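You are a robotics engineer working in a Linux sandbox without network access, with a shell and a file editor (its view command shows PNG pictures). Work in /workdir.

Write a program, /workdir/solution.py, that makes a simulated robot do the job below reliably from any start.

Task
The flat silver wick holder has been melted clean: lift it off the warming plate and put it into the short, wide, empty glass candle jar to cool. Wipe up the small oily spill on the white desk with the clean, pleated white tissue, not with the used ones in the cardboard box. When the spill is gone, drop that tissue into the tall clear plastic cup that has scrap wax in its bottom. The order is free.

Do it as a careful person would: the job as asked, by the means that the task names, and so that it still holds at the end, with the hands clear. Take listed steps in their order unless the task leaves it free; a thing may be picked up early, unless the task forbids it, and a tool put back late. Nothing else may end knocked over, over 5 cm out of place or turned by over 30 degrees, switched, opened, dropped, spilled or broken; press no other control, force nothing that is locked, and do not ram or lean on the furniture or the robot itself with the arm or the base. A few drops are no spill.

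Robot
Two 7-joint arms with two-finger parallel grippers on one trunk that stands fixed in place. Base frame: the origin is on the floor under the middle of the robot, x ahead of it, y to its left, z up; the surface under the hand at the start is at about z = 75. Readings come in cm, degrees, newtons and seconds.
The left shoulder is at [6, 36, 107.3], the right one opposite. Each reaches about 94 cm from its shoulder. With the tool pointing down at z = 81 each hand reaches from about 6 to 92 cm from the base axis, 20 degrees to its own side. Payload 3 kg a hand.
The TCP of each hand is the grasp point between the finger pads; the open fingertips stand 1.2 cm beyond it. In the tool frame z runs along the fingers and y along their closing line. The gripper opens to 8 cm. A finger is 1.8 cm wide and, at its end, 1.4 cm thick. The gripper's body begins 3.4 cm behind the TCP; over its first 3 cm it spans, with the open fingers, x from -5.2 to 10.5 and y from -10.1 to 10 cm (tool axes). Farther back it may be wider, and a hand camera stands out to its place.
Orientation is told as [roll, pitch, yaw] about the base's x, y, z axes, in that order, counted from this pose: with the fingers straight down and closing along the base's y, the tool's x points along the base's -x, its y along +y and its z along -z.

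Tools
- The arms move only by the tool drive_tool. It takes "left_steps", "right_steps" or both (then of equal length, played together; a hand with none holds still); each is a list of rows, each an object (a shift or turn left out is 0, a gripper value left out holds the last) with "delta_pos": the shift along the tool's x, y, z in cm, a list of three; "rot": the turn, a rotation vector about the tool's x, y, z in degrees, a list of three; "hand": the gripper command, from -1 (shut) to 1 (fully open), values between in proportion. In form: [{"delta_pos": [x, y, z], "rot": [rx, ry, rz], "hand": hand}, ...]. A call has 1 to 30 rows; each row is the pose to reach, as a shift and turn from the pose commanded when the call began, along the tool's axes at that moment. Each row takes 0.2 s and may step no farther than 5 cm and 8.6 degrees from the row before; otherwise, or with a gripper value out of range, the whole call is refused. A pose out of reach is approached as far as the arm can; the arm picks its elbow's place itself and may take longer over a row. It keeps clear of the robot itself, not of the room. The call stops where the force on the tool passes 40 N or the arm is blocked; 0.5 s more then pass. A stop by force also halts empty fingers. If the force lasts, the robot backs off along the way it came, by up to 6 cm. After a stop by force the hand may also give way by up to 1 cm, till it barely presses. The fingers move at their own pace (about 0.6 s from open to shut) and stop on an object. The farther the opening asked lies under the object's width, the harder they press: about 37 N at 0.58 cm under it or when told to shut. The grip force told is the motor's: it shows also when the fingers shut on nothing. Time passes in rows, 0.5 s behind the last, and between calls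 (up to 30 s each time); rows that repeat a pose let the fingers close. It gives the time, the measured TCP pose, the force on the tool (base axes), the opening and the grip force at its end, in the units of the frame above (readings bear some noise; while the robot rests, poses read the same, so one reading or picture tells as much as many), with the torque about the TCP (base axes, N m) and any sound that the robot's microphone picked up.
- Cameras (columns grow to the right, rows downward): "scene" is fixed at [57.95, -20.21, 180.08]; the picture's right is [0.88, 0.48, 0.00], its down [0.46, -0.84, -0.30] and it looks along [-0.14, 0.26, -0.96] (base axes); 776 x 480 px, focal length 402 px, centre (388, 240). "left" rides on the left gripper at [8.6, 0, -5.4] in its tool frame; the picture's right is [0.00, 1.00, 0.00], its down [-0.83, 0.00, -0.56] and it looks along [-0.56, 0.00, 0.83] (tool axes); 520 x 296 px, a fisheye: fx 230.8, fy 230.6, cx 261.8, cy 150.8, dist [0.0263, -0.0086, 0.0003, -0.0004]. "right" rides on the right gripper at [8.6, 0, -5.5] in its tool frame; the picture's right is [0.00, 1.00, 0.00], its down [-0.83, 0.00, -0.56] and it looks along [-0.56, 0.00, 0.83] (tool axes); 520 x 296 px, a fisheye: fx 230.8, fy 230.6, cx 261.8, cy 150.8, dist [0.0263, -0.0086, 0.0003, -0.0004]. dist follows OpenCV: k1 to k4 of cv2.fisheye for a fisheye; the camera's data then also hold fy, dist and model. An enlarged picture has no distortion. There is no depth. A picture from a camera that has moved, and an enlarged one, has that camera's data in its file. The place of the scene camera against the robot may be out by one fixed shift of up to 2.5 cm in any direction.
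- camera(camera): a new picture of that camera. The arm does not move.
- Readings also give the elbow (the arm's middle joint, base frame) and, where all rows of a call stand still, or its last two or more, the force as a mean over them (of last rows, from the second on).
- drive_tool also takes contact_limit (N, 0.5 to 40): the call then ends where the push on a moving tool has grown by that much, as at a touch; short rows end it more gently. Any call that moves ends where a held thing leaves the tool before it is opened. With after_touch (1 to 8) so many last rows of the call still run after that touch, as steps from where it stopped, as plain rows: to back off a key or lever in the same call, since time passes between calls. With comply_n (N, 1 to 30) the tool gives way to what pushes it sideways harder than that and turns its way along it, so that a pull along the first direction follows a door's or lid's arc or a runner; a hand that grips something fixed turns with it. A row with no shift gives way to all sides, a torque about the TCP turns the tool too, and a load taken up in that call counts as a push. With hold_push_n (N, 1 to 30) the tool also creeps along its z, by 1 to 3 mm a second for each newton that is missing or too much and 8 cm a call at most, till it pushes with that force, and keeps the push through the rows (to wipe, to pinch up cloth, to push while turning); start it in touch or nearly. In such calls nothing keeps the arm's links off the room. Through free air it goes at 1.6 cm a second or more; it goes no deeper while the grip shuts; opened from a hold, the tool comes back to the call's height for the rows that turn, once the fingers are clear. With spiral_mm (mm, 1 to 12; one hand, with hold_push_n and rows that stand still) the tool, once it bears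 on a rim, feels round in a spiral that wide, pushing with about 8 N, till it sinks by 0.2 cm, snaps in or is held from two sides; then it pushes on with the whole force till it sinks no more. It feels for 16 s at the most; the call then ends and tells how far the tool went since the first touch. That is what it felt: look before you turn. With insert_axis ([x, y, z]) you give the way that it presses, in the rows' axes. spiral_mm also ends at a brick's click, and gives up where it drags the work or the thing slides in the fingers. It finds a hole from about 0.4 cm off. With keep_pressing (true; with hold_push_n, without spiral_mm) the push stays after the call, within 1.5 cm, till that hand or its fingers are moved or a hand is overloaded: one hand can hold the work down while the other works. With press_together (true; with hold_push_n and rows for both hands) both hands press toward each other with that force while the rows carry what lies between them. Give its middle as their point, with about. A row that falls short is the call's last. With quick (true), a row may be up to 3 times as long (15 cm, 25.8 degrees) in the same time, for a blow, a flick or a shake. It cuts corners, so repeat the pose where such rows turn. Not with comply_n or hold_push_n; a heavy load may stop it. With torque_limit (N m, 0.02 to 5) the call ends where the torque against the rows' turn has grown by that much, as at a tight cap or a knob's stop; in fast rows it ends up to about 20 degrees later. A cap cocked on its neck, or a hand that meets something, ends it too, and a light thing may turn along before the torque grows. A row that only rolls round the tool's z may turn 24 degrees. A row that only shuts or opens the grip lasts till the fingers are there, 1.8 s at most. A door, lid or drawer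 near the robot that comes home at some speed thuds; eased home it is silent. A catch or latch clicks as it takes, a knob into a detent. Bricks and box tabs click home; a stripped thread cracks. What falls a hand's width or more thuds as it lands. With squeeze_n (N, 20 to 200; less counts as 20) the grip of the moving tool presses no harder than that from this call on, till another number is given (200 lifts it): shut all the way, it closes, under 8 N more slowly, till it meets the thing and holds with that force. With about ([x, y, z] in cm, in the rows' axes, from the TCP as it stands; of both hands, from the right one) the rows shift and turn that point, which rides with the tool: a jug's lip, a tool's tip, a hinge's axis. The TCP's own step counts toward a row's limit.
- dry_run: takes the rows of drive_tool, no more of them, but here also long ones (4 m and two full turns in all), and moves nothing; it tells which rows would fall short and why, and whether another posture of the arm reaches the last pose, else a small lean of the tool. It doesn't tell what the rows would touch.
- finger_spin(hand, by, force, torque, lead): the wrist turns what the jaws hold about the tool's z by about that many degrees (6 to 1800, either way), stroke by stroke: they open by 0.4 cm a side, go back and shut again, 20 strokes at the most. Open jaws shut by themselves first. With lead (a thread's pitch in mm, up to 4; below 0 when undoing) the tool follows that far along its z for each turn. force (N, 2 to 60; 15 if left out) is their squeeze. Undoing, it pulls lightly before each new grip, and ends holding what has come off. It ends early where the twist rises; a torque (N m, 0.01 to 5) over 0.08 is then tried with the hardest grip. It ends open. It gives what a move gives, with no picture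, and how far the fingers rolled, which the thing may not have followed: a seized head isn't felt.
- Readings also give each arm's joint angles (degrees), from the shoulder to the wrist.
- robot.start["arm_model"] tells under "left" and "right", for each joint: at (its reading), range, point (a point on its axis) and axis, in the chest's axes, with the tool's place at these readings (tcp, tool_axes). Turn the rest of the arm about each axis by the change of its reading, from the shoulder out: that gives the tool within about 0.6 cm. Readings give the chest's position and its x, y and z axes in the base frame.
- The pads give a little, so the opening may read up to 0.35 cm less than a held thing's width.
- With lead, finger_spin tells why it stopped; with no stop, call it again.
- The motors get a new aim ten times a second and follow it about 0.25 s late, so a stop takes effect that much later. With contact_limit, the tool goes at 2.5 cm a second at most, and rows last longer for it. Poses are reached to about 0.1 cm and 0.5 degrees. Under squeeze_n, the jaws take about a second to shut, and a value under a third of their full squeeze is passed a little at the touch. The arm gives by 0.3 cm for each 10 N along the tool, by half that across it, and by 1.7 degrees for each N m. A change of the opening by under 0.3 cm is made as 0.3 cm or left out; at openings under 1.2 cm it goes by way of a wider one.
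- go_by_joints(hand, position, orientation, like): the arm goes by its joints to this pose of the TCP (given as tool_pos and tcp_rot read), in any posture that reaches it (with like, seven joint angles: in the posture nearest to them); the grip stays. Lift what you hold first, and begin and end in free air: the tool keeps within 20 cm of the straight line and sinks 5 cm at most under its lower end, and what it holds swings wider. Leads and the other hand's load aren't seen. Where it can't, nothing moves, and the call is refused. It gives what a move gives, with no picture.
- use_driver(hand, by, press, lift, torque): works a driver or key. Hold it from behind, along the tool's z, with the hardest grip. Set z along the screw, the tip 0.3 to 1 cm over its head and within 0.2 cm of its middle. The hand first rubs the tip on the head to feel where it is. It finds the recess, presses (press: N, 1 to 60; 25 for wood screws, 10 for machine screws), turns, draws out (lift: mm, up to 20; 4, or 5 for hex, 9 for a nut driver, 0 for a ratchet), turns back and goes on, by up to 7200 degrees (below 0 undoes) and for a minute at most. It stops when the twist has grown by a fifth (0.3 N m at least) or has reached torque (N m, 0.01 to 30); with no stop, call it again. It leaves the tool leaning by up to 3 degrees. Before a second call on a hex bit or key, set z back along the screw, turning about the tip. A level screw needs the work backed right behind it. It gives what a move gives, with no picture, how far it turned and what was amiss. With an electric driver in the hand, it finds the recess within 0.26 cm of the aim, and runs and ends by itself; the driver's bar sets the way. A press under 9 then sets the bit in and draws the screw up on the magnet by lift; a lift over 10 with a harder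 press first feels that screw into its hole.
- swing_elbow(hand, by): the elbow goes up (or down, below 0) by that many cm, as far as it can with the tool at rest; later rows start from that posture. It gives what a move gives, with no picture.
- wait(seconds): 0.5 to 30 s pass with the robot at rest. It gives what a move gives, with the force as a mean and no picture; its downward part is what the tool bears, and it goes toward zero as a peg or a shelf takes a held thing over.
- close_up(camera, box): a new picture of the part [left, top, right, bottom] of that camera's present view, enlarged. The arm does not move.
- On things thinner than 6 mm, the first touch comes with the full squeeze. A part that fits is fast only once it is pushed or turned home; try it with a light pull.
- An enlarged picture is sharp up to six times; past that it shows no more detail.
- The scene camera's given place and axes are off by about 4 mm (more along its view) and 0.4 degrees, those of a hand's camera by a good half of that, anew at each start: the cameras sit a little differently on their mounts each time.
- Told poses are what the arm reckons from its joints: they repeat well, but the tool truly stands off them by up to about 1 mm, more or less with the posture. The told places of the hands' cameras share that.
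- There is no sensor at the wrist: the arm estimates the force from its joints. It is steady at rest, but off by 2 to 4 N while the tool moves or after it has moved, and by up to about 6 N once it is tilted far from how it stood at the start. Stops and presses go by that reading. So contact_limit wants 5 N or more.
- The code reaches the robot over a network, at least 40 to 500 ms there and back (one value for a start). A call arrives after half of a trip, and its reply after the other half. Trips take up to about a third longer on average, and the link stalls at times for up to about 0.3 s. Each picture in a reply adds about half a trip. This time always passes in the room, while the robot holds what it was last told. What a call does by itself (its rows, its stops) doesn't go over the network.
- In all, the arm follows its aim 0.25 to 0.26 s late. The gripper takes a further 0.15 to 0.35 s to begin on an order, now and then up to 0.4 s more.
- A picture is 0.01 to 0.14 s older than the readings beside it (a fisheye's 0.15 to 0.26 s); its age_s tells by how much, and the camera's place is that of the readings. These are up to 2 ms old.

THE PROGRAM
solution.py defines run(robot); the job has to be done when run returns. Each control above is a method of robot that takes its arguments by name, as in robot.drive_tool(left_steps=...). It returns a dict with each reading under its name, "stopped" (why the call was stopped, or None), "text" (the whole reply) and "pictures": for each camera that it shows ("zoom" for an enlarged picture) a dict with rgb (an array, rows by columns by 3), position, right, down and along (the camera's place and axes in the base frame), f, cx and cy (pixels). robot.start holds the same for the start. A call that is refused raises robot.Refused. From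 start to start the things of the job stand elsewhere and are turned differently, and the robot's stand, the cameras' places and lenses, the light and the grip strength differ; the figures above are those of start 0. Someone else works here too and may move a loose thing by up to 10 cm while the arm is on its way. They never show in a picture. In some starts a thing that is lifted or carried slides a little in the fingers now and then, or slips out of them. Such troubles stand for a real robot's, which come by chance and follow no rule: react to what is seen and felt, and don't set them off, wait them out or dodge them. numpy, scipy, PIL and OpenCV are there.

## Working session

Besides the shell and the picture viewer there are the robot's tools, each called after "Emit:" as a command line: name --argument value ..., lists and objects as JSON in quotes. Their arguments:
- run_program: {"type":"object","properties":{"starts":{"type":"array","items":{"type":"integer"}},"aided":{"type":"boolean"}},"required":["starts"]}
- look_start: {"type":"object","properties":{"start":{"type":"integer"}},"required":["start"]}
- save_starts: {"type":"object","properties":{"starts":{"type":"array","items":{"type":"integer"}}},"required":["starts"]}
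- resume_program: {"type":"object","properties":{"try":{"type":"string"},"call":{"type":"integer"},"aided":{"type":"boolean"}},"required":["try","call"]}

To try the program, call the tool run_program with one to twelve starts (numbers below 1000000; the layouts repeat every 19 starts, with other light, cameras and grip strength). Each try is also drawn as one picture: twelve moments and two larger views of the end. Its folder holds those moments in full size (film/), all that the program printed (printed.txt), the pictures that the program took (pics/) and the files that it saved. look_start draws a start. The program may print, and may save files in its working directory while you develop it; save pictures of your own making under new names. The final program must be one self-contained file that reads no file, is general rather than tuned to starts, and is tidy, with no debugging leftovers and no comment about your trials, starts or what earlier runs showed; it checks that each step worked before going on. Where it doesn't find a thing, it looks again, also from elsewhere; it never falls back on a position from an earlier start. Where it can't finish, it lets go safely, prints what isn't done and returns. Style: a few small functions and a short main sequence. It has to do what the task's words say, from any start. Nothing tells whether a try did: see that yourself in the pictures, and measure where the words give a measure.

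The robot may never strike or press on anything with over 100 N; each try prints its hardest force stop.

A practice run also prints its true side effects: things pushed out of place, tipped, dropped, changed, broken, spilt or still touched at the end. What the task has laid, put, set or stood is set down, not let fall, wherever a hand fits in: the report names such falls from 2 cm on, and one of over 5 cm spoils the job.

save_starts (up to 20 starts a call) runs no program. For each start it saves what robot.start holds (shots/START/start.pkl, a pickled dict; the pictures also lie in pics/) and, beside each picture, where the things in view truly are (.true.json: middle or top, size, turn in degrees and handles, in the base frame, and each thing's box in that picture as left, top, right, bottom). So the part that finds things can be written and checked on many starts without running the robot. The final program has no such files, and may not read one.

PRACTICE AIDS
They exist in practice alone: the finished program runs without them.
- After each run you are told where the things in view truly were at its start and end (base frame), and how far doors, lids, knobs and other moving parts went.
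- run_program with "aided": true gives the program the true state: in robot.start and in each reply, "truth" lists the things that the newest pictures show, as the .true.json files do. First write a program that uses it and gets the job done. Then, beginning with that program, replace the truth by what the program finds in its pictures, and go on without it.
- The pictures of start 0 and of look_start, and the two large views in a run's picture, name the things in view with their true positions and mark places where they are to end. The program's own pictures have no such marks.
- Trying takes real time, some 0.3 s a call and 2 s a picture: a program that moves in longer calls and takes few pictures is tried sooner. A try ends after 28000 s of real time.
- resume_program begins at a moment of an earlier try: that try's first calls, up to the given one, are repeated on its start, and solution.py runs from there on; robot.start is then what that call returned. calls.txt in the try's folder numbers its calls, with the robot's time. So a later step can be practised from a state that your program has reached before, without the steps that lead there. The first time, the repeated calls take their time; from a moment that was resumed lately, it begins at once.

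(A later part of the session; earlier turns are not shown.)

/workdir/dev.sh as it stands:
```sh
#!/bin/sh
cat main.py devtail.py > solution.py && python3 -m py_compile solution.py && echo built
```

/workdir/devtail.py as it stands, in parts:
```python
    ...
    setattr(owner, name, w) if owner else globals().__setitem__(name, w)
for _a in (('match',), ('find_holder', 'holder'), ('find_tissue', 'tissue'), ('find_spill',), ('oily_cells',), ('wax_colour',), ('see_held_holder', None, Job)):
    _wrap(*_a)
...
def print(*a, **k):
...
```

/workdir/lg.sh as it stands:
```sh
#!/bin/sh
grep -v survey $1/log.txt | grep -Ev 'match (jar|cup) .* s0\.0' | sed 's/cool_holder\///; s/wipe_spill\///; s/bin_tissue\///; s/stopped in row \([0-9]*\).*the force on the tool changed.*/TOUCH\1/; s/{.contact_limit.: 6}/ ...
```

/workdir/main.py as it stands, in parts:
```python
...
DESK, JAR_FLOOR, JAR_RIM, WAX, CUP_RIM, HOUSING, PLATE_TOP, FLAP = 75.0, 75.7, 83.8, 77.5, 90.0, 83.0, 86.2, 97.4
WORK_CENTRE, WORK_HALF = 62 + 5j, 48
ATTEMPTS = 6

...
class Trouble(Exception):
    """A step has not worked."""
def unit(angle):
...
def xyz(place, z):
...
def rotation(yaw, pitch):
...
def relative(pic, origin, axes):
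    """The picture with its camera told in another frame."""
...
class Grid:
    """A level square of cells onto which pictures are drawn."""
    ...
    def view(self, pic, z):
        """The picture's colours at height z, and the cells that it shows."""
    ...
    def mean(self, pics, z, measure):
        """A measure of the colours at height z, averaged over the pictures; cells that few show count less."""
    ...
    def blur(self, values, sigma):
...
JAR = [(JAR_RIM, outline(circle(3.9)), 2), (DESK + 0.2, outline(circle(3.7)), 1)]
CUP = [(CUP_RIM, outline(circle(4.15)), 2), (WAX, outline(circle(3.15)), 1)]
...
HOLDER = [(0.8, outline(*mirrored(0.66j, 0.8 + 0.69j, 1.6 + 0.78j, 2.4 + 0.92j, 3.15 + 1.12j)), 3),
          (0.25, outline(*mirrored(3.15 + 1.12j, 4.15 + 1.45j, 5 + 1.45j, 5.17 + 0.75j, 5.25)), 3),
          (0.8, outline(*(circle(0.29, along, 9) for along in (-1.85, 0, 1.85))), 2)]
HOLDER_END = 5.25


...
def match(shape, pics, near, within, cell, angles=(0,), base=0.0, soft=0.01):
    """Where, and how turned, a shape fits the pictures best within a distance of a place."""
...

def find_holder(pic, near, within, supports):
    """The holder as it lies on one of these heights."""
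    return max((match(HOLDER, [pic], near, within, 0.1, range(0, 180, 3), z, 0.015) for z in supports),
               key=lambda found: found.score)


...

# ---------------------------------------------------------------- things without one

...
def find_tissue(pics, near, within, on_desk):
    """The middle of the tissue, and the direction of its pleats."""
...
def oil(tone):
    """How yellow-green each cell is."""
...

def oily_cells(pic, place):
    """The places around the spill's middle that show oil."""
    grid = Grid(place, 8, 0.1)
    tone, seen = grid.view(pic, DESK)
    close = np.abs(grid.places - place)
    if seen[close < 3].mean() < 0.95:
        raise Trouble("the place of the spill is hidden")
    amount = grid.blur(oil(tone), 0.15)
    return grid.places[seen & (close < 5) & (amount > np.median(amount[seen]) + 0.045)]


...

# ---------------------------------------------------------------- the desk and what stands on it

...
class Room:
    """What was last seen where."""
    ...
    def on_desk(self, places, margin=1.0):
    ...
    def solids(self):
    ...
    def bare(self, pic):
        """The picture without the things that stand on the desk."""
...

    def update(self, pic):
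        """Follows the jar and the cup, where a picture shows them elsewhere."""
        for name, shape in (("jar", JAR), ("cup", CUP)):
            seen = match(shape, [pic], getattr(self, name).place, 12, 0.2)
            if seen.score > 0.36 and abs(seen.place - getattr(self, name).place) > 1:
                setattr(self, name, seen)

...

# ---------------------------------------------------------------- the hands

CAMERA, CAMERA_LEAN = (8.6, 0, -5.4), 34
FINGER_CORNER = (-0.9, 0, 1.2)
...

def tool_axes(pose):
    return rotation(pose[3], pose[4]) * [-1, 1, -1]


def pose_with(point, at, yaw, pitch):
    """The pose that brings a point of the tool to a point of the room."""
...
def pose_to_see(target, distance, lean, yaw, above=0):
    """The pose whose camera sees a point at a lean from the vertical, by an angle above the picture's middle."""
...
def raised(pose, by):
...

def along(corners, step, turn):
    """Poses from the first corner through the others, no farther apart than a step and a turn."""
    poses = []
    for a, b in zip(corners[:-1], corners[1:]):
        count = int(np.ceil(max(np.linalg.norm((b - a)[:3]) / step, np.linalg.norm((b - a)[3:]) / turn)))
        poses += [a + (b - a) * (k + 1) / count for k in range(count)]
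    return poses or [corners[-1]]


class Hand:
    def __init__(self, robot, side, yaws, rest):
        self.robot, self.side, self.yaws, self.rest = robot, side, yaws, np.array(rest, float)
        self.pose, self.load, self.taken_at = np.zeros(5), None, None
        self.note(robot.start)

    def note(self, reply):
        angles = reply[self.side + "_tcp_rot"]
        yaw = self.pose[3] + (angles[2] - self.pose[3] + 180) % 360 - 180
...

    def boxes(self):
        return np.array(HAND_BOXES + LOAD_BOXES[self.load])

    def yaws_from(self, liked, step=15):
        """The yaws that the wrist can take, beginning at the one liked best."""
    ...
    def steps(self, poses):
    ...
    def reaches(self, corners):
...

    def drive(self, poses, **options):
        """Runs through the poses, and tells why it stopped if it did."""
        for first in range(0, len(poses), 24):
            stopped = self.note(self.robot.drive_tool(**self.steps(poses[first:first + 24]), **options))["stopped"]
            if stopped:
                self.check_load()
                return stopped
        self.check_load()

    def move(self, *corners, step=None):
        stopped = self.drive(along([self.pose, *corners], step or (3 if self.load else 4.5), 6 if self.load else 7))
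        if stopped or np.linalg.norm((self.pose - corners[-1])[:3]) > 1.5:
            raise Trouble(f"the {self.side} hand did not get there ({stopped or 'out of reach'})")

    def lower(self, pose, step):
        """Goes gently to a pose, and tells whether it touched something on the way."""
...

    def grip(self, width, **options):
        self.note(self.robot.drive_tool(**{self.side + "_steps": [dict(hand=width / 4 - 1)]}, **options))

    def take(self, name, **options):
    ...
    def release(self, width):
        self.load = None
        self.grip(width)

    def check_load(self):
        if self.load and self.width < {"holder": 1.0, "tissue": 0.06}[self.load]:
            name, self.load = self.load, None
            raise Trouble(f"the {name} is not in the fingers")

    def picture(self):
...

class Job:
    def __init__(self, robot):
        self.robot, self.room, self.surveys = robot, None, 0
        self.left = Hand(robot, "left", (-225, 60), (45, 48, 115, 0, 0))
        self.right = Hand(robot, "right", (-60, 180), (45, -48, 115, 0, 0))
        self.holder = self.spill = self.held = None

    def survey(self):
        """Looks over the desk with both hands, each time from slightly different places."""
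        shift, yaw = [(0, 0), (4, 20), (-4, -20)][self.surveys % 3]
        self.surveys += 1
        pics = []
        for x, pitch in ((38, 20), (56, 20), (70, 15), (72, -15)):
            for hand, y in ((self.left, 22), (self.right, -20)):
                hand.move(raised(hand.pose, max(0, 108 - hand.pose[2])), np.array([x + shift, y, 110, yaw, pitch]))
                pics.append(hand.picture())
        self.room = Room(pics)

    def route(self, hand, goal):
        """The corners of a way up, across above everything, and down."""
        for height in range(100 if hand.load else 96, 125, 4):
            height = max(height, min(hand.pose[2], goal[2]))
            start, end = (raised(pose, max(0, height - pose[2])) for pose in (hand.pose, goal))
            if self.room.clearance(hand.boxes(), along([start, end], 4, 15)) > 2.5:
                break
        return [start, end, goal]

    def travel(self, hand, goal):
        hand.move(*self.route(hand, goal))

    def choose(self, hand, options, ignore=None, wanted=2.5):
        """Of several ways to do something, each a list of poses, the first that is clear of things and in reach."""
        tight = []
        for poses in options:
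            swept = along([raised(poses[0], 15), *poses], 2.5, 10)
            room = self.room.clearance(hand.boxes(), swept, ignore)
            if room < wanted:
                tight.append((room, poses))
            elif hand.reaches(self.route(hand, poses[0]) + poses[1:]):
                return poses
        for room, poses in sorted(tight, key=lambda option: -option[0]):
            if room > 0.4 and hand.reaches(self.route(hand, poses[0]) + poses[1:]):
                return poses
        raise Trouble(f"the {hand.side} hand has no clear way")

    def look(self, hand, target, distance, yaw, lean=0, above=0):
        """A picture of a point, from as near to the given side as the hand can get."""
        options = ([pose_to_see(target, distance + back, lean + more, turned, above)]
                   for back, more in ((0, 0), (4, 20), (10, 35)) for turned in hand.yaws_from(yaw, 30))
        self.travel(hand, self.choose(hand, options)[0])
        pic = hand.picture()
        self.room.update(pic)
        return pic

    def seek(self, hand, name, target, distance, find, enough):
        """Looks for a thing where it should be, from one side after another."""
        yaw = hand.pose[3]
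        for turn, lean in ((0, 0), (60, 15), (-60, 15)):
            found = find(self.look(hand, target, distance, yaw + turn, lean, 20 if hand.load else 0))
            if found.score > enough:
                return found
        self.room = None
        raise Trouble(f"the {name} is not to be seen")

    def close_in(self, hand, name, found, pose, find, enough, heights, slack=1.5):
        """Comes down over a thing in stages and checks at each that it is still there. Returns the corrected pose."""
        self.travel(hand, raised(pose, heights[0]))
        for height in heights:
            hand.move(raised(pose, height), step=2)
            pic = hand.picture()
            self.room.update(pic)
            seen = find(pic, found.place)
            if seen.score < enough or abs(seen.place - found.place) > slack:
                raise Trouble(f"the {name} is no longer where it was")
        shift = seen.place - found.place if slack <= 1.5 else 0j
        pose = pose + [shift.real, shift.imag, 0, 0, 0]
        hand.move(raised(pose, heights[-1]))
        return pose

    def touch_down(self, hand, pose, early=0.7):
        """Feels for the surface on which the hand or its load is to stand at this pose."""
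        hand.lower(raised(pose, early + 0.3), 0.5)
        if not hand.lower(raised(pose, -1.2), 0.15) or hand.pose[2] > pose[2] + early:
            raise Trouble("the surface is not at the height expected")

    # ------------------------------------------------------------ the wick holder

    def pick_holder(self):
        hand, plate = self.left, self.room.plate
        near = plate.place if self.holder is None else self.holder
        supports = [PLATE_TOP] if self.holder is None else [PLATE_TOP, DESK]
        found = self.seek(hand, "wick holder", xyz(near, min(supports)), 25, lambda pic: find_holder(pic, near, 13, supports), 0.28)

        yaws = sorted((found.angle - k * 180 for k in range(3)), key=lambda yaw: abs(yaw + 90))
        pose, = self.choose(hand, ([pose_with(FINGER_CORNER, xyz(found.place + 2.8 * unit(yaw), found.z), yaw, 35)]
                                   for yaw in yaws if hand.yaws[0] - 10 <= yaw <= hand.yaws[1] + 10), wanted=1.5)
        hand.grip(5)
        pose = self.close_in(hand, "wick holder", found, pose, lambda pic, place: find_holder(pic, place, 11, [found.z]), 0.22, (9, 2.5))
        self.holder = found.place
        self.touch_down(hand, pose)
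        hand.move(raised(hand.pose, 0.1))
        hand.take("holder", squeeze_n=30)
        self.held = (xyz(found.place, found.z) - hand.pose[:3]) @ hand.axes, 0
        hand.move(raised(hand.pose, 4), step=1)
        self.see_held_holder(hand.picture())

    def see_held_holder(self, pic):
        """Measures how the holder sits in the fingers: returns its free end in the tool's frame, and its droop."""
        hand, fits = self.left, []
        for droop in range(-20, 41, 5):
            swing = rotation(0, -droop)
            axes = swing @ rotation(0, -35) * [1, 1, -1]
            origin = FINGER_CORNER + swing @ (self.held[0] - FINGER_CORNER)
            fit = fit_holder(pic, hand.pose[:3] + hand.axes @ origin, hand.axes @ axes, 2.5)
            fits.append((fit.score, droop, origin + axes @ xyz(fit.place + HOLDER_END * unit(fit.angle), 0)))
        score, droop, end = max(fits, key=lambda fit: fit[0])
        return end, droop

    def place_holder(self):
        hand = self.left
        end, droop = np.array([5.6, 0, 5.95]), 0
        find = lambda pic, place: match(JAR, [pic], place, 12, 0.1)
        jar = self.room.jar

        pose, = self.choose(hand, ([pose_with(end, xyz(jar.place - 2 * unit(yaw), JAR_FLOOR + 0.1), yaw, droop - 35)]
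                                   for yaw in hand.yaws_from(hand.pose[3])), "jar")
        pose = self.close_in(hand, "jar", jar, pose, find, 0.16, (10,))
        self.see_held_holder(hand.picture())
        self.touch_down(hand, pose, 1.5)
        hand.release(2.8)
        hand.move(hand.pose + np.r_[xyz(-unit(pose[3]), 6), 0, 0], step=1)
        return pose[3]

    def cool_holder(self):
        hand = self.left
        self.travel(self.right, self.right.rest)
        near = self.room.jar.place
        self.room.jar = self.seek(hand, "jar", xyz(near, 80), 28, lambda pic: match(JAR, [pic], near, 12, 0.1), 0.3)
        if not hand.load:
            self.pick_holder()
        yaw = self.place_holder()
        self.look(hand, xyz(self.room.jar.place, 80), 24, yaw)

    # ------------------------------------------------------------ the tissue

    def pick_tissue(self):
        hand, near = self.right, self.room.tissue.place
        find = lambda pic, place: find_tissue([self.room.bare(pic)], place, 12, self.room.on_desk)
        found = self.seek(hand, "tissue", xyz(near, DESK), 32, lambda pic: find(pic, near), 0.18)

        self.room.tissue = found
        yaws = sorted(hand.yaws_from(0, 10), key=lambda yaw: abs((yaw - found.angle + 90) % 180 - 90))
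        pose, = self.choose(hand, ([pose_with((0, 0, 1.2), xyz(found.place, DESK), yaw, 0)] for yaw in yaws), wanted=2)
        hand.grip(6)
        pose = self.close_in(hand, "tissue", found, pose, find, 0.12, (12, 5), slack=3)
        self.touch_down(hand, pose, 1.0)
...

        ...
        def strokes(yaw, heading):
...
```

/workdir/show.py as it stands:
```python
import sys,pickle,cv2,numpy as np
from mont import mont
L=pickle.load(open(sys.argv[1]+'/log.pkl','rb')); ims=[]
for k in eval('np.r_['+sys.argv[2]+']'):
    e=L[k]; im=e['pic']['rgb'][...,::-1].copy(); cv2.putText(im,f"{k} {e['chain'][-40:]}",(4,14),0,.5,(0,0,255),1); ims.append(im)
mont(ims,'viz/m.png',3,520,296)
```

```bash
cd /workdir && python3 - <<'E'
s=open('main.py').read()
# ---- finders
a=s.index('def find_holder('); b=s.index('# ---------------------------------------------------------------- things without one')
s=s[:a]+'''def find_holder(pic, near, within, z):
    """The holder as it lies on a surface at height z."""
    return match(HOLDER, [pic], near, within, 0.1, range(0, 180, 3), z, 0.015)


def leaning_holder(pic, jar):
    """How well the picture shows the holder leaning in the jar, to whichever side."""
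    frames = (relative(pic, xyz(jar, JAR_FLOOR + 4), rotation(yaw, lean)) for yaw in range(0, 360, 12) for lean in (50, 60))
    return max(match(HOLDER, [seen], 0, 2, 0.1, soft=0.015).score for seen in frames)


'''+s[b:]
a=s.index('def oily_cells('); b=s.index('# ---------------------------------------------------------------- the desk and what')
s=s[:a]+'''def oily_cells(pic, near, on_desk):
    """The places around a place that show oil."""
    grid = Grid(near, 8, 0.1)
    tone, seen = grid.view(pic, DESK)
    distance, seen = np.abs(grid.places - near), seen & on_desk(grid.places)
    if seen[distance < 2].mean() < 0.9:
        raise Trouble("the place of the spill is hidden")
    amount = grid.blur(oil(tone), 0.15)
    return grid.places[seen & (distance < 6) & (amount > np.median(amount[seen]) + 0.045)]


def cup_contents(pic, cup):
    """Seen from above: the share of the wax that is covered, and of the cup's wall."""
    grid = Grid(cup, 7, 0.1)
    tone, distance = grid.blur(grid.view(pic, WAX)[0], 0.1), np.abs(grid.places - cup)
    yellow = tone[..., :2].mean(-1) - tone[..., 2] > 0.11
    return 1 - yellow[distance < 2.5].mean(), (tone.mean(-1) < -0.45)[(distance > 4) & (distance < 6)].mean()


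'''+s[b:]
a=s.index('    def update(self, pic):'); b=s.index('# ---------------------------------------------------------------- the hands')
s=s[:a]+'''    def surface(self, place):
        """The height at which a thing lies at this place."""
        local = (place - self.plate.place) / unit(self.plate.angle)
        return PLATE_TOP if abs(local.real) < 11.5 and abs(local.imag) < 6.5 else DESK

    def update(self, pic):
        """Follows the jar and the cup where a picture shows them elsewhere, and tells whether it does."""
        moved = False
        for name, shape in (("jar", JAR), ("cup", CUP)):
            place = getattr(self, name).place
            seen = match(shape, [pic], place, 12, 0.2)
            if seen.score > 0.36 and abs(seen.place - place) > 1.5:
                setattr(self, name, seen)
                moved = True
        return moved

    def clearance(self, hand, poses, ignore=None):
        """The least distance between the things and a hand that goes through these poses."""
        points = np.vstack([self.clutter] + [points for name, points in self.solids().items() if name != ignore])
        least = 10
        for pose in poses:
            local = (points[np.linalg.norm(points - pose[:3], axis=1) < 35] - pose[:3]) @ tool_axes(pose)
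            low, high = hand.boxes(pose).transpose(1, 0, 2)[:, :, None]
            least = np.linalg.norm(np.maximum(low - local, local - high).clip(0), axis=-1).min(initial=least)
        return least


'''+s[b:]
a=s.index('CAMERA, CAMERA_LEAN'); b=s.index('def tool_axes')
s=s[:a]+'''# Points and boxes (low corner, high corner) in the tool's frame.
CAMERA, CAMERA_LEAN = (8.6, 0, -5.4), 34
FINGERTIP, FINGER_CORNER, HELD_END = (0, 0, 1.2), (-0.9, 0, 1.2), (4.5, 0, 5.4)
HAND_BOXES = [((-2.6, -10.4, -15.5), (2.6, 10.4, -3.4)), ((-5.2, -4, -8), (0, 4, -4.3)),
              ((0, -3.5, -10.5), (11, 3.5, -4.5)), ((-5, -5, -16), (5, 5, -9))]
WRIST_BOX = np.array(((-10, -10, -28), (10, 10, -15)))
LOAD_BOXES = {None: [], "holder": [((1, -1.5, 2), (5, 1.5, 6))], "tissue": [((-3, -3, 0), (3, 3, 5))]}
LEAST_WIDTH = {"holder": 0.8, "tissue": 0.06}


'''+s[b:]
s=s.replace('''    def __init__(self, robot, side, yaws, rest):
        self.robot, self.side, self.yaws, self.rest = robot, side, yaws, np.array(rest, float)
''','''    def __init__(self, robot, side, sign, yaws):
        self.robot, self.side, self.yaws = robot, side, yaws
        self.shoulder, self.rest = np.array([6, 36 * sign, 107]), np.array([45, 48 * sign, 115, 0, 0])
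''')
s=s.replace('''    def boxes(self):
        return np.array(HAND_BOXES + LOAD_BOXES[self.load])
''','''    def boxes(self, pose):
        """The hand, its load and the wrist, which stands out toward the shoulder."""
        toward = (self.shoulder - pose[:3]) @ tool_axes(pose) * [1, 1, 0]
        return np.array([*HAND_BOXES, *LOAD_BOXES[self.load], WRIST_BOX + 5 * toward / np.linalg.norm(toward)])
''')
s=s.replace('''self.width < {"holder": 1.0, "tissue": 0.06}[self.load]:''','''self.width < LEAST_WIDTH[self.load]:''')
s=s.replace('HOLDER_END = 5.25\n','')
a=s.index('class Job:')
s=s[:a]+'''class Job:
    def __init__(self, robot):
        self.robot, self.room, self.surveys = robot, None, 0
        self.left, self.right = Hand(robot, "left", 1, (-225, 60)), Hand(robot, "right", -1, (-60, 180))
        self.oil = None

    def survey(self):
        """Looks over the desk with both hands, each time from other places."""
        shift, yaw = [(0, 0), (4, 20), (-4, -20)][self.surveys % 3]
        self.surveys += 1
        pics = []
        for x, pitch in ((38, 20), (56, 20), (68, 15), (72, -15)):
            for hand, y in ((self.left, 22), (self.right, -20)):
                hand.move(at_least(hand.pose, 108), np.array([x + shift, y, 110, yaw, pitch]))
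                pics.append(hand.picture())
        self.room = Room(pics)

    def route(self, hand, goal):
        """The corners of a way up, across above everything, and down."""
        for height in range(99 if hand.load else 95, 125, 4):
            start, end = (at_least(pose, max(height, min(hand.pose[2], goal[2]))) for pose in (hand.pose, goal))
            if self.room.clearance(hand, along([start, end], 4, 15)) > 2.5:
                break
        return [start, end, goal]

    def travel(self, hand, goal):
        other = self.right if hand is self.left else self.left
        if goal is not hand.rest and np.linalg.norm(other.pose - other.rest) > 5:
            self.travel(other, other.rest)
        hand.move(*self.route(hand, goal))

    def choose(self, hand, ways, ignore=None, wanted=2.5):
        """Of several ways to do something, each a list of poses, the first that is clear of things and in reach."""
        def in_reach(poses):
            return hand.reaches(self.route(hand, poses[0]) + poses[1:])

        tight = []
        for poses in ways:
            gap = self.room.clearance(hand, along([raised(poses[0], 15), *poses], 3, 10), ignore)
            if gap >= wanted and in_reach(poses):
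                return poses
            if 0.4 < gap < wanted:
                tight.append((gap, poses))
        for _, poses in sorted(tight, key=lambda way: -way[0]):
            if in_reach(poses):
                return poses
        raise Trouble(f"the {hand.side} hand has no clear way")

    def look(self, hand, target, distance, yaw, lean=0):
        """A picture of a point, past what the hand holds and from as near to the given side as it can get."""
        ways = ([pose_to_see(target, distance + back, lean + more, turned, 0 if hand is self.left and not hand.load else 22)]
                for back, more in ((0, 0), (4, 20), (10, 35)) for turned in hand.yaws_from(yaw, 30))
        self.travel(hand, *self.choose(hand, ways))
        pic = hand.picture()
        self.room.update(pic)
        return pic

    def seek(self, hand, name, target, distance, find, enough):
        """Looks for a thing around a point, from one side after another. Returns it with the picture."""
        yaw = hand.pose[3]
        for turn, lean, back in ((0, 0, 0), (70, 10, 6), (-70, 10, 6)):
            pic = self.look(hand, target, distance + back, yaw + turn, lean)
            found = find(pic, complex(*target[:2]))
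            if found.score > enough:
                return found, pic
        self.room = None
        raise Trouble(f"the {name} is not to be seen")

    def close_in(self, hand, name, place, pose, heights, find, enough, slack=1.5):
        """Comes down toward a pose in stages, and checks at each that the thing is still at its place.

        Returns the shift that the first of these close looks asks for.
        """
        self.travel(hand, raised(pose, heights[0]))
        shift = None
        for height in heights:
            if shift is not None and hand.lower(raised(pose + shift, height), 0.5):
                raise Trouble(f"the hand has met something above the {name}")
            pic = hand.picture()
            seen = find(pic, place)
            if self.room.update(pic) or seen.score < enough or abs(seen.place - place) > slack:
                raise Trouble(f"the {name} is no longer where it was")
            if shift is None:
                shift = np.r_[xyz(seen.place - place, 0), 0, 0] * (slack <= 1.5)
        return shift

    # ------------------------------------------------------------ the wick holder

    def holder_in_jar(self):
        self.room.jar, pic = self.seek(self.left, "jar", xyz(self.room.jar.place, JAR_RIM), 22, find_jar, 0.3)
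        return self.left.taken_at is not None and not self.left.load and leaning_holder(pic, self.room.jar.place) > 0.2

    def pick_holder(self):
        """Takes the holder by its edges, with the hand pitched so that it can later be stood upright."""
        hand, room = self.left, self.room
        near = room.plate.place if hand.lost_at is None else hand.lost_at

        def find(pic, place):
            fits = (find_holder(pic, place, 14, z) for z in (PLATE_TOP, DESK))
            return max(fits, key=lambda fit: fit.score * (fit.z == room.surface(fit.place)))

        holder, _ = self.seek(hand, "wick holder", xyz(near, room.surface(near)), 25, find, 0.28)
        yaws = sorted((holder.angle + 180 * k for k in (-2, -1, 0)), key=lambda yaw: abs(yaw + 60))
        pose, = self.choose(hand, ([pose_with(FINGER_CORNER, xyz(holder.place + 1.6 * unit(yaw), holder.z), yaw, 38)]
                                   for yaw in yaws if yaw > -250), wanted=1)
        hand.grip(5)
        pose = pose + self.close_in(hand, "wick holder", holder.place, pose, (8, 2.5),
                                    lambda pic, place: find_holder(pic, place, 11, holder.z), 0.2)
        hand.touch_down(pose, 0.7)
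        hand.move(raised(hand.pose, 0.05))
        hand.take("holder", squeeze_n=25)
        hand.move(raised(hand.pose, 4), step=1)

    def place_holder(self):
        """Leads the holder end first down the jar's middle, sets that end on the floor and lets it lean."""
        hand, jar = self.left, self.room.jar.place
        if not hand.load:
            self.pick_holder()
            jar = self.room.jar.place
        ways = ([pose_with(HELD_END, xyz(jar - out * unit(yaw), z), yaw, -30) for out, z in ((0.3, JAR_RIM - 2), (1.8, JAR_FLOOR))]
                for yaw in hand.yaws_from(hand.pose[3]))
        entry, floor = self.choose(hand, ways, "jar")
        shift = self.close_in(hand, "jar", jar, entry, (6, 0), find_jar, 0.1)
        hand.touch_down(floor + shift, 4)
        hand.release(hand.width + 0.8)
        hand.move(hand.pose + np.r_[xyz(-unit(floor[3]), 7), 0, 0], step=1)

    # ------------------------------------------------------------ the spill

    def spill_gone(self):
        """Looks for oil where it was last seen; only two clean views count as clean."""
        hand, room = self.right, self.room
        near = room.spill.place if self.oil is None else self.oil.mean()
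        for turn in (0, 80 if hand.pose[3] < 60 else -80):
            cells = oily_cells(room.bare(self.look(hand, xyz(near, DESK), 28, hand.pose[3] + turn)), near, room.on_desk)
            if len(cells) > 3:
                self.oil = cells
                return False
        if self.oil is None:
            self.room = None
            raise Trouble("the spill is not to be seen")
        return True

    def pick_tissue(self):
        """Pinches the tissue up by its middle, across the pleats where there is room for that."""
        hand, room = self.right, self.room
        near = room.tissue.place if hand.lost_at is None else hand.lost_at

        def find(pic, place):
            return find_tissue([room.bare(pic)], place, 13, room.on_desk)

        hand.grip(6)
        tissue, _ = self.seek(hand, "tissue", xyz(near, DESK), 32, find, 0.18)
        room.tissue, hand.lost_at = tissue, None
        yaws = sorted(hand.yaws_from(0, 10), key=lambda yaw: abs((yaw - tissue.angle + 90) % 180 - 90))
        pose, = self.choose(hand, ([pose_with(FINGERTIP, xyz(tissue.place, DESK), yaw, 0)] for yaw in yaws), wanted=2)
        self.close_in(hand, "tissue", tissue.place, pose, (12, 5), find, 0.12, slack=3)
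        hand.touch_down(pose, 1.2)
        hand.take("tissue")
        hand.move(raised(hand.pose, 8), step=1)

    def wipe(self):
        """Sets the tissue down beside the oil and rubs over it, lane by lane."""
        hand = self.right
        if not hand.load:
            self.pick_tissue()
        ways = ([pose_with(FINGERTIP, xyz(place, DESK), yaw, pitch) for place in strokes(self.oil, yaw + side)]
                for pitch in (0, -15) for yaw in hand.yaws_from(hand.pose[3], 20) for side in (180, 0, 90, -90))
        poses = self.choose(hand, ways)
        self.travel(hand, raised(poses[0], 6))
        hand.touch_down(poses[0], 1.5)
        stopped = hand.drive(along(poses, 1, 5), level=True, hold_push_n=5)
        hand.move(raised(hand.pose, 8), step=1)
        if stopped:
            raise Trouble(f"the wiping was stopped ({stopped})")

    # ------------------------------------------------------------ the cup

    def tissue_in_cup(self):
        hand = self.right
        self.room.cup, pic = self.seek(hand, "cup", xyz(self.room.cup.place, CUP_RIM), 18, find_cup, 0.3)
        covered, high = cup_contents(pic, self.room.cup.place)
        return not hand.load and covered > 0.3

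    def drop_tissue(self):
        """Pushes the tissue into the cup's mouth, and opens only as wide as the cup allows on the way out."""
        hand = self.right
        if not hand.load:
            self.pick_tissue()
        cup = self.room.cup.place
        pose, = self.choose(hand, ([pose_with(FINGERTIP, xyz(cup, CUP_RIM - 3.5 - pitch / 20), yaw, pitch)]
                                   for pitch in (0, -10, -20) for yaw in hand.yaws_from(15)), "cup")
        pose = pose + self.close_in(hand, "cup", cup, pose, (12, 5, 0), find_cup, 0.1)
        for height, width in ((1.1, 1.8), (2, 3.6), (4, 7)):
            hand.move(raised(pose, height), step=0.5)
            hand.release(width)
        hand.move(raised(pose, 12), step=1.5)
        hand.picture()
        hand.grip(0)

    # ------------------------------------------------------------ the sequence

    def achieve(self, is_done, act):
        """Acts until a look shows that a part of the job is done, and tells whether it is."""
        for remaining in reversed(range(ATTEMPTS)):
            try:
                if self.room is None:
                    self.survey()
                if is_done():
                    return True
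                if remaining:
                    act()
            except (Trouble, self.robot.Refused) as trouble:
                print("Looking again:", trouble)
        return False

    def hands_clear(self):
        return all(np.linalg.norm(hand.pose - hand.rest) < 5 for hand in (self.left, self.right))

    def withdraw(self):
        """Lays back what a hand still holds, and takes both hands away."""
        for hand in (self.left, self.right):
            if hand.load:
                self.travel(hand, raised(hand.taken_at, 6))
                hand.lower(raised(hand.taken_at, -0.5), 0.3)
                hand.release(5)
            self.travel(hand, hand.rest)


def run(robot):
    job = Job(robot)
    cooled = job.achieve(job.holder_in_jar, job.place_holder)
    wiped = job.achieve(job.spill_gone, job.wipe)
    binned = wiped and job.achieve(job.tissue_in_cup, job.drop_tissue)
    clear = job.achieve(job.hands_clear, job.withdraw)
    for done, what in ((cooled, "the wick holder is not in the jar"), (wiped, "the spill is not wiped up"),
                       (binned, "the tissue is not in the cup"), (clear, "the hands are not clear")):
        if not done:
            print("Not done:", what)
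'''
s=s.replace('ATTEMPTS = 6','ATTEMPTS = 10')
s=s.replace('def find_holder(pic','''def find_jar(pic, near):
    return match(JAR, [pic], near, 12, 0.1)


def find_cup(pic, near):
    return match(CUP, [pic], near, 12, 0.1)


def find_holder(pic''')
s=s.replace('def along(corners','''def at_least(pose, z):
    return raised(pose, max(0, z - pose[2]))


def along(corners''')
s=s.replace('class Hand:','''def strokes(cells, heading):
    """A path that begins beside the oily cells, crosses their middle and then covers them in lanes."""
    local = cells / unit(heading)
    ends = np.array([local.real.min() - 2, local.real.max() + 2])
    lanes = np.linspace(local.imag.min() - 0.5, local.imag.max() + 0.5, int(np.ptp(local.imag)) + 3)
    lanes = np.roll(lanes, -(len(lanes) // 2))
    path = [ends[::(-1) ** k] + 1j * lane for k, lane in enumerate(lanes)]
    return np.r_[path[0][0] - 3.5, np.ravel(path)] * unit(heading)


class Hand:''')
s=s.replace("self.pose, self.load, self.taken_at = np.zeros(5), None, None","self.pose, self.load, self.taken_at, self.lost_at = np.zeros(5), None, None, None")
a=s.index('    def drive(self'); b=s.index('    def move(self')
s=s[:a]+'''    def drive(self, poses, level=False, **options):
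        """Runs through the poses, or level with where it is, and tells why it stopped if it did."""
        for first in range(0, len(poses), 24):
            part = [raised(pose, (self.pose[2] - pose[2]) * level) for pose in poses[first:first + 24]]
            stopped = self.note(self.robot.drive_tool(**self.steps(part), **options))["stopped"]
            self.check_load()
            if stopped:
                return stopped
        return None

'''+s[b:]
s=s.replace('''    def grip(self, width''','''    def touch_down(self, pose, early):
        """Feels for the surface on which the hand or its load is to stand, up to a distance above a pose."""
        touched = self.lower(raised(pose, 1), 0.5) or self.lower(raised(pose, -1.2), 0.15)
        if not touched or self.pose[2] > pose[2] + early:
            raise Trouble("the surface is not at the height expected")

    def grip(self, width''')
s=s.replace('''        self.load = None
        self.grip(width)''','''        self.load, self.lost_at = None, self.place()
        self.grip(width)''')
s=s.replace("            name, self.load = self.load, None\n","            name, self.load, self.lost_at = self.load, None, self.place()\n")
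open('main.py','w').write(s)
s=open('devtail.py').read()
s=s.replace("('wax_colour',), ('see_held_holder', None, Job))","('cup_contents',), ('leaning_holder',))")
open('devtail.py','w').write(s)
E
./dev.sh
```

```text
built
```

Emit:
run_program --starts '[39,42,43,44]' --aided true

```text
start 39: the program ran to its end; ended at 363 s after 340 calls; force stops 0; side effects: none; picture: runs/015_start39/film.png
truly, at the start (base frame, cm): waxy wick holder middle [66.0, 19.7, 86.6], turned 90.0 degrees; empty candle jar middle [31.1, 23.9, 79.4], turned -27.0 degrees; tissue middle [58.9, -12.7, 75.5], its own corners [[51.7, -11.7, 75.0], [57.5, -19.8, 75.2], [66.1, -13.8, 75.4], [60.1, -5.5, 75.0]], 85% lying open; plastic cup middle [63.5, -26.1, 82.5], turned -79.0 degrees; warming plate middle [64.1, 20.1, 80.6], turned -82.0 degrees; front box flap middle [87.1, 3.1, 97.4], turned to 181.1 degrees (shut 0.0, open 200.0); warming plate dial middle [55.2, 17.5, 79.5], turned to 0.0 degrees (shut 0.0, open 210.0); left box flap middle [99.4, 19.0, 98.8], turned to 158.1 degrees (shut 0.0, open 200.0); warming plate switch middle [66.8, 5.5, 80.6], turned to -0.0 degrees (shut 0.0, open 24.0); used tissue middle [92.8, 2.9, 95.9], its own corners [[90.9, 3.3, 98.5], [91.5, 1.3, 97.9], [96.2, -0.5, 94.3], [92.9, 7.4, 95.4]], 90% lying open; gold spoon middle [97.3, 34.3, 92.6], turned -27.0 degrees; pressed bale of shredded paper middle [95.7, 8.8, 90.4], turned -88.0 degrees; melting pot middle [98.2, 32.3, 91.5], turned -74.0 degrees; used tissue middle [100.3, 7.9, 95.1], its own corners [[95.4, 9.9, 95.0], [94.8, 3.0, 93.8], [108.0, 5.7, 95.0], [105.1, 14.8, 95.2]], 100% lying open; flower plaque middle [97.5, 30.9, 85.9], turned -89.0 degrees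; tare key middle [86.8, 22.9, 76.8], slid to -0.0 (shut 0.0, open 0.2)
truly, at the end (base frame, cm): waxy wick holder middle [31.2, 23.5, 80.3], turned 76.0 degrees; empty candle jar middle [31.5, 24.1, 79.4], turned -27.0 degrees; tissue middle [62.5, -24.6, 81.2], its own corners [[61.3, -27.0, 82.5], [63.4, -23.2, 80.2], [65.0, -23.2, 84.6], [60.8, -25.9, 82.9]], 11% lying open; plastic cup middle [63.5, -26.1, 82.5], turned -79.0 degrees; dye bottle cap middle [102.1, -29.2, 81.1], turned -96.0 degrees; dye bottle cap middle [101.4, -26.0, 81.1], turned -125.0 degrees; silicone stirrer middle [103.0, -22.6, 82.4], turned -116.0 degrees; dye bottle cap middle [105.0, -29.1, 81.1], turned -90.0 degrees; dye bottle middle [102.1, -29.2, 78.6], turned -96.0 degrees; right box flap middle [100.5, -10.9, 100.2], turned to 136.1 degrees (shut 0.0, open 200.0); dye bottle middle [101.4, -26.0, 78.6], turned -125.0 degrees; dye bottle cap middle [104.6, -26.0, 81.1], turned -90.0 degrees; dye bottle cap middle [107.7, -29.2, 81.1], turned -67.0 degrees; dye bottle middle [105.0, -29.1, 78.6], turned -90.0 degrees; dye bottle middle [104.6, -26.0, 78.6], turned -90.0 degrees; dye bottle cap middle [107.7, -25.1, 81.1], turned -115.0 degrees
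truly, parts that move: front box flap turns from 0 (shut) to 200 (open) degrees: 181.1 at the start, 181.1 to 181.1 on the way, 181.1 at the end; warming plate dial turns from 0 (shut) to 210 (open) degrees: 0 at the start, 0 to 0 on the way, 0 at the end; left box flap turns from 0 (shut) to 200 (open) degrees: 158.1 at the start, 158.1 to 158.1 on the way, 158.1 at the end; warming plate switch turns from 0 (shut) to 24 (open) degrees: -0 at the start, -0 to -0 on the way, -0 at the end; tare key slides from 0 (shut) to 2 (open) mm: -0 at the start, -0 to -0 on the way, -0 at the end; heat gun switch turns from 0 (shut) to 24 (open) degrees: -0 at the start, -0 to -0 on the way, -0 at the end; right box flap turns from 0 (shut) to 200 (open) degrees: 136.1 at the start, 136.1 to 136.1 on the way, 136.1 at the end
Looking again: the wick holder is no longer where it was
Looking again: the right hand has no clear way
Looking again: the right hand has no clear way
Looking again: the right hand has no clear way
Looking again: the right hand has no clear way
Looking again: the right hand has no clear way
Looking again: the right hand has no clear way
Looking again: the right hand has no clear way
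Looking again: the right hand has no clear way
Looking again: the right hand has no clear way
Looking again: the right hand did not get there (out of reach)
Looking again: the right hand did not get there (out of reach)
Looking again: the right hand did not get there (out of reach)
Looking again: the right hand did not get there (out of reach)
Looking again: the right hand did not get there (out of reach)
Looking again: the right hand did not get there (out of reach)
Looking again: the right hand did not get there (out of reach)
Looking again: the right hand did not get there (out of reach)
Looking again: the right hand did not get there (out of reach)
Not done: the tissue is not in the cup
Not done: the hands are not clear

start 42: the program ran to its end; ended at 360 s after 197 calls; force stops 8, the hardest at 40 N; side effects: none; picture: runs/015_start42/film.png
truly, at the start (base frame, cm): waxy wick holder middle [62.7, 23.6, 86.6], turned -94.0 degrees; empty candle jar middle [37.1, 27.8, 79.4], turned 10.0 degrees; tissue middle [58.9, -12.7, 75.5], its own corners [[51.7, -11.7, 75.0], [57.5, -19.8, 75.2], [66.1, -13.8, 75.4], [60.1, -5.5, 75.0]], 85% lying open; plastic cup middle [54.1, -26.3, 82.5], turned -22.0 degrees; warming plate middle [64.1, 20.1, 80.6], turned -82.0 degrees; front box flap middle [87.1, 3.1, 97.4], turned to 181.1 degrees (shut 0.0, open 200.0); warming plate dial middle [55.2, 17.5, 79.5], turned to 0.0 degrees (shut 0.0, open 210.0); warming plate switch middle [66.8, 5.5, 80.6], turned to -0.0 degrees (shut 0.0, open 24.0); left box flap middle [99.4, 19.0, 98.8], turned to 158.1 degrees (shut 0.0, open 200.0); used tissue middle [92.8, 2.9, 95.9], its own corners [[90.9, 3.3, 98.5], [91.5, 1.3, 97.9], [96.2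, -0.5, 94.3], [92.9, 7.4, 95.4]], 90% lying open
truly, at the end (base frame, cm): waxy wick holder middle [37.4, 27.5, 80.3], turned -93.0 degrees; empty candle jar middle [37.3, 28.1, 79.4], turned 9.0 degrees; tissue middle [59.2, -13.1, 75.4], its own corners [[55.9, -14.9, 75.0], [59.6, -17.5, 75.0], [65.2, -11.7, 75.0], [58.3, -11.5, 75.0]], 34% lying open; plastic cup middle [54.1, -26.3, 82.5], turned -22.0 degrees; heat gun switch middle [60.8, 54.0, 80.3], turned to -0.0 degrees (shut 0.0, open 24.0); heat gun cord middle [64.9, 75.1, 94.7]; heat gun middle [60.0, 50.2, 77.4], turned -103.0 degrees
truly, parts that move: front box flap turns from 0 (shut) to 200 (open) degrees: 181.1 at the start, 181.1 to 181.1 on the way, 181.1 at the end; warming plate dial turns from 0 (shut) to 210 (open) degrees: 0 at the start, 0 to 0 on the way, 0 at the end; warming plate switch turns from 0 (shut) to 24 (open) degrees: -0 at the start, -0 to -0 on the way, -0 at the end; left box flap turns from 0 (shut) to 200 (open) degrees: 158.1 at the start, 158.1 to 158.1 on the way, 158.1 at the end; heat gun switch turns from 0 (shut) to 24 (open) degrees: -0 at the start, -0 to -0 on the way, -0 at the end; right box flap turns from 0 (shut) to 200 (open) degrees: 136.1 at the start, 136.1 to 136.1 on the way, 136.1 at the end; tare key slides from 0 (shut) to 2 (open) mm: -0 at the start, -0 to -0 on the way, -0 at the end
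Looking again: the wick holder is no longer where it was
Looking again: the wiping was stopped (stopped in row 4 (right hand): the force on the tool passed its limit at 40 N (the readings are from after the stop); the commanded pose is now the measured one)
Looking again: the wiping was stopped (stopped in row 4 (right hand): the force on the tool passed its limit at 40 N (the readings are from after the stop); the commanded pose is now the measured one)
Looking again: the wiping was stopped (stopped in row 4 (right hand): the force on the tool passed its limit at 40 N (the readings are from after the stop); the commanded pose is now the measured one)
Looking again: the wiping was stopped (stopped in row 4 (right hand): the force on the tool passed its limit at 40 N (the readings are from after the stop); the commanded pose is now the measured one)
Looking again: the wiping was stopped (stopped in row 4 (right hand): the force on the tool passed its limit at 40 N (the readings are from after the stop); the commanded pose is now the measured one)
Looking again: the wiping was stopped (stopped in row 4 (right hand): the force on the tool passed its limit at 40 N (the readings are from after the stop); the commanded pose is now the measured one)
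Looking again: the wiping was stopped (stopped in row 4 (right hand): the force on the tool passed its limit at 40 N (the readings are from after the stop); the commanded pose is now the measured one)
Looking again: the wiping was stopped (stopped in row 24 (right hand): the force on the tool passed its limit at 40 N (the readings are from after the stop); the commanded pose is now the measured one)
Not done: the spill is not wiped up
Not done: the tissue is not in the cup

start 43: the program ran to its end; ended at 229 s after 144 calls; force stops 0; side effects: none; picture: runs/015_start43/film.png
truly, at the start (base frame, cm): waxy wick holder middle [62.7, 17.0, 86.6], turned -113.0 degrees; empty candle jar middle [34.2, 19.8, 79.4], turned 24.0 degrees; tissue middle [58.9, -12.7, 75.5], its own corners [[51.7, -11.7, 75.0], [57.5, -19.8, 75.2], [66.1, -13.8, 75.4], [60.1, -5.5, 75.0]], 85% lying open; plastic cup middle [80.8, -22.1, 82.5], turned 146.0 degrees; warming plate middle [64.1, 20.1, 80.6], turned -82.0 degrees; front box flap middle [87.1, 3.1, 97.4], turned to 181.1 degrees (shut 0.0, open 200.0); warming plate dial middle [55.2, 17.5, 79.5], turned to 0.0 degrees (shut 0.0, open 210.0); warming plate switch middle [66.8, 5.6, 80.6], turned to -0.0 degrees (shut 0.0, open 24.0); left box flap middle [99.4, 19.0, 98.8], turned to 158.1 degrees (shut 0.0, open 200.0); used tissue middle [92.8, 2.9, 95.9], its own corners [[90.9, 3.3, 98.5], [91.5, 1.3, 97.9], [96.2, -0.5, 94.3], [92.9, 7.5, 95.4]], 90% lying open
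truly, at the end (base frame, cm): waxy wick holder middle [34.3, 19.5, 80.3], turned -118.0 degrees; empty candle jar middle [34.6, 20.0, 79.4], turned 25.0 degrees; tissue middle [80.6, -21.8, 78.0], its own corners [[79.4, -19.8, 78.6], [78.5, -23.7, 77.7], [82.7, -24.2, 78.1], [81.7, -19.4, 77.4]], 18% lying open; plastic cup middle [80.8, -22.1, 82.5], turned 146.0 degrees; heat gun switch middle [60.8, 54.1, 80.3], turned to -0.0 degrees (shut 0.0, open 24.0); heat gun cord middle [64.8, 75.1, 94.7]; heat gun middle [60.0, 50.2, 77.4], turned -103.0 degrees
truly, parts that move: front box flap turns from 0 (shut) to 200 (open) degrees: 181.1 at the start, 181.1 to 181.1 on the way, 181.1 at the end; warming plate dial turns from 0 (shut) to 210 (open) degrees: 0 at the start, 0 to 0 on the way, 0 at the end; warming plate switch turns from 0 (shut) to 24 (open) degrees: -0 at the start, -0 to -0 on the way, -0 at the end; left box flap turns from 0 (shut) to 200 (open) degrees: 158.1 at the start, 158.1 to 158.1 on the way, 158.1 at the end; heat gun switch turns from 0 (shut) to 24 (open) degrees: -0 at the start, -0 to -0 on the way, -0 at the end; right box flap turns from 0 (shut) to 200 (open) degrees: 136.1 at the start, 136.1 to 136.1 on the way, 136.1 at the end; tare key slides from 0 (shut) to 2 (open) mm: -0 at the start, -0 to -0 on the way, -0 at the end

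start 44: the program ran to its end; ended at 240 s after 433 calls; force stops 0; side effects: wick holder is still touched; picture: runs/015_start44/film.png
truly, at the start (base frame, cm): waxy wick holder middle [68.5, 22.3, 86.6], turned -16.0 degrees; empty candle jar middle [50.3, -1.7, 79.4], turned 36.0 degrees; tissue middle [63.9, -12.7, 75.5], its own corners [[56.7, -11.7, 75.0], [62.5, -19.8, 75.2], [71.1, -13.8, 75.4], [65.1, -5.5, 75.0]], 85% lying open; plastic cup middle [72.6, -28.7, 82.5], turned -44.0 degrees; warming plate middle [69.1, 20.1, 80.6], turned -82.0 degrees; front box flap middle [92.1, 3.1, 97.4], turned to 181.1 degrees (shut 0.0, open 200.0); warming plate dial middle [60.2, 17.5, 79.5], turned to 0.0 degrees (shut 0.0, open 210.0); warming plate switch middle [71.8, 5.5, 80.6], turned to -0.0 degrees (shut 0.0, open 24.0)
truly, at the end (base frame, cm): waxy wick holder middle [67.8, 22.6, 98.0], turned -15.0 degrees; empty candle jar middle [50.3, -1.7, 79.4], turned 36.0 degrees; tissue middle [73.2, -28.6, 78.3], its own corners [[69.7, -29.0, 78.5], [72.7, -30.0, 79.0], [74.3, -30.0, 80.0], [73.1, -31.2, 78.0]], 16% lying open; plastic cup middle [72.6, -28.7, 82.5], turned -44.0 degrees; warming plate middle [69.1, 20.1, 80.6], turned -82.0 degrees; warming plate dial middle [60.2, 17.5, 79.5], turned to 0.0 degrees (shut 0.0, open 210.0); warming plate switch middle [71.8, 5.5, 80.6], turned to -0.0 degrees (shut 0.0, open 24.0); front box flap middle [92.1, 3.1, 97.4], turned to 181.1 degrees (shut 0.0, open 200.0); left box flap middle [104.4, 19.0, 98.8], turned to 158.1 degrees (shut 0.0, open 200.0); heat gun middle [65.0, 50.2, 77.4], turned -103.0 degrees; flower plaque middle [102.5, 30.9, 85.9], turned -89.0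 degrees; flower plaque middle [102.3, 31.1, 85.4], turned -88.0 degrees; flower plaque middle [102.6, 31.0, 84.9], turned -91.0 degrees; heat gun switch middle [65.8, 54.0, 80.3], turned to -0.0 degrees (shut 0.0, open 24.0); flower plaque middle [102.5, 31.0, 84.4], turned -91.0 degrees; flower plaque middle [102.6, 31.0, 83.9], turned -93.0 degrees
truly, parts that move: front box flap turns from 0 (shut) to 200 (open) degrees: 181.1 at the start, 181.1 to 181.1 on the way, 181.1 at the end; warming plate dial turns from 0 (shut) to 210 (open) degrees: 0 at the start, 0 to 0 on the way, 0 at the end; warming plate switch turns from 0 (shut) to 24 (open) degrees: -0 at the start, -0 to -0 on the way, -0 at the end; heat gun switch turns from 0 (shut) to 24 (open) degrees: -0 at the start, -0 to -0 on the way, -0 at the end; left box flap turns from 0 (shut) to 200 (open) degrees: 158.1 at the start, 158.1 to 158.1 on the way, 158.1 at the end; right box flap turns from 0 (shut) to 200 (open) degrees: 136.1 at the start, 136.1 to 136.1 on the way, 136.1 at the end
Looking again: the left hand has no clear way
Looking again: the left hand has no clear way
Looking again: the left hand has no clear way
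Looking again: the left hand has no clear way
Looking again: the left hand has no clear way
Looking again: the left hand has no clear way
Looking again: the left hand has no clear way
Looking again: the left hand has no clear way
Looking again: the left hand has no clear way
Looking again: the left hand has no clear way
Looking again: the left hand did not get there (out of reach)
Looking again: the left hand did not get there (out of reach)
Looking again: the left hand did not get there (out of reach)
Looking again: the left hand did not get there (out of reach)
Looking again: the left hand did not get there (out of reach)
Looking again: the left hand did not get there (out of reach)
Looking again: the left hand did not get there (out of reach)
Looking again: the left hand did not get there (out of reach)
Looking again: the left hand did not get there (out of reach)
Looking again: the left hand did not get there (out of reach)
Looking again: the left hand did not get there (out of reach)
Looking again: the left hand did not get there (out of reach)
Looking again: the left hand did not get there (out of reach)
Not done: the wick holder is not in the jar
Not done: the hands are not clear
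```

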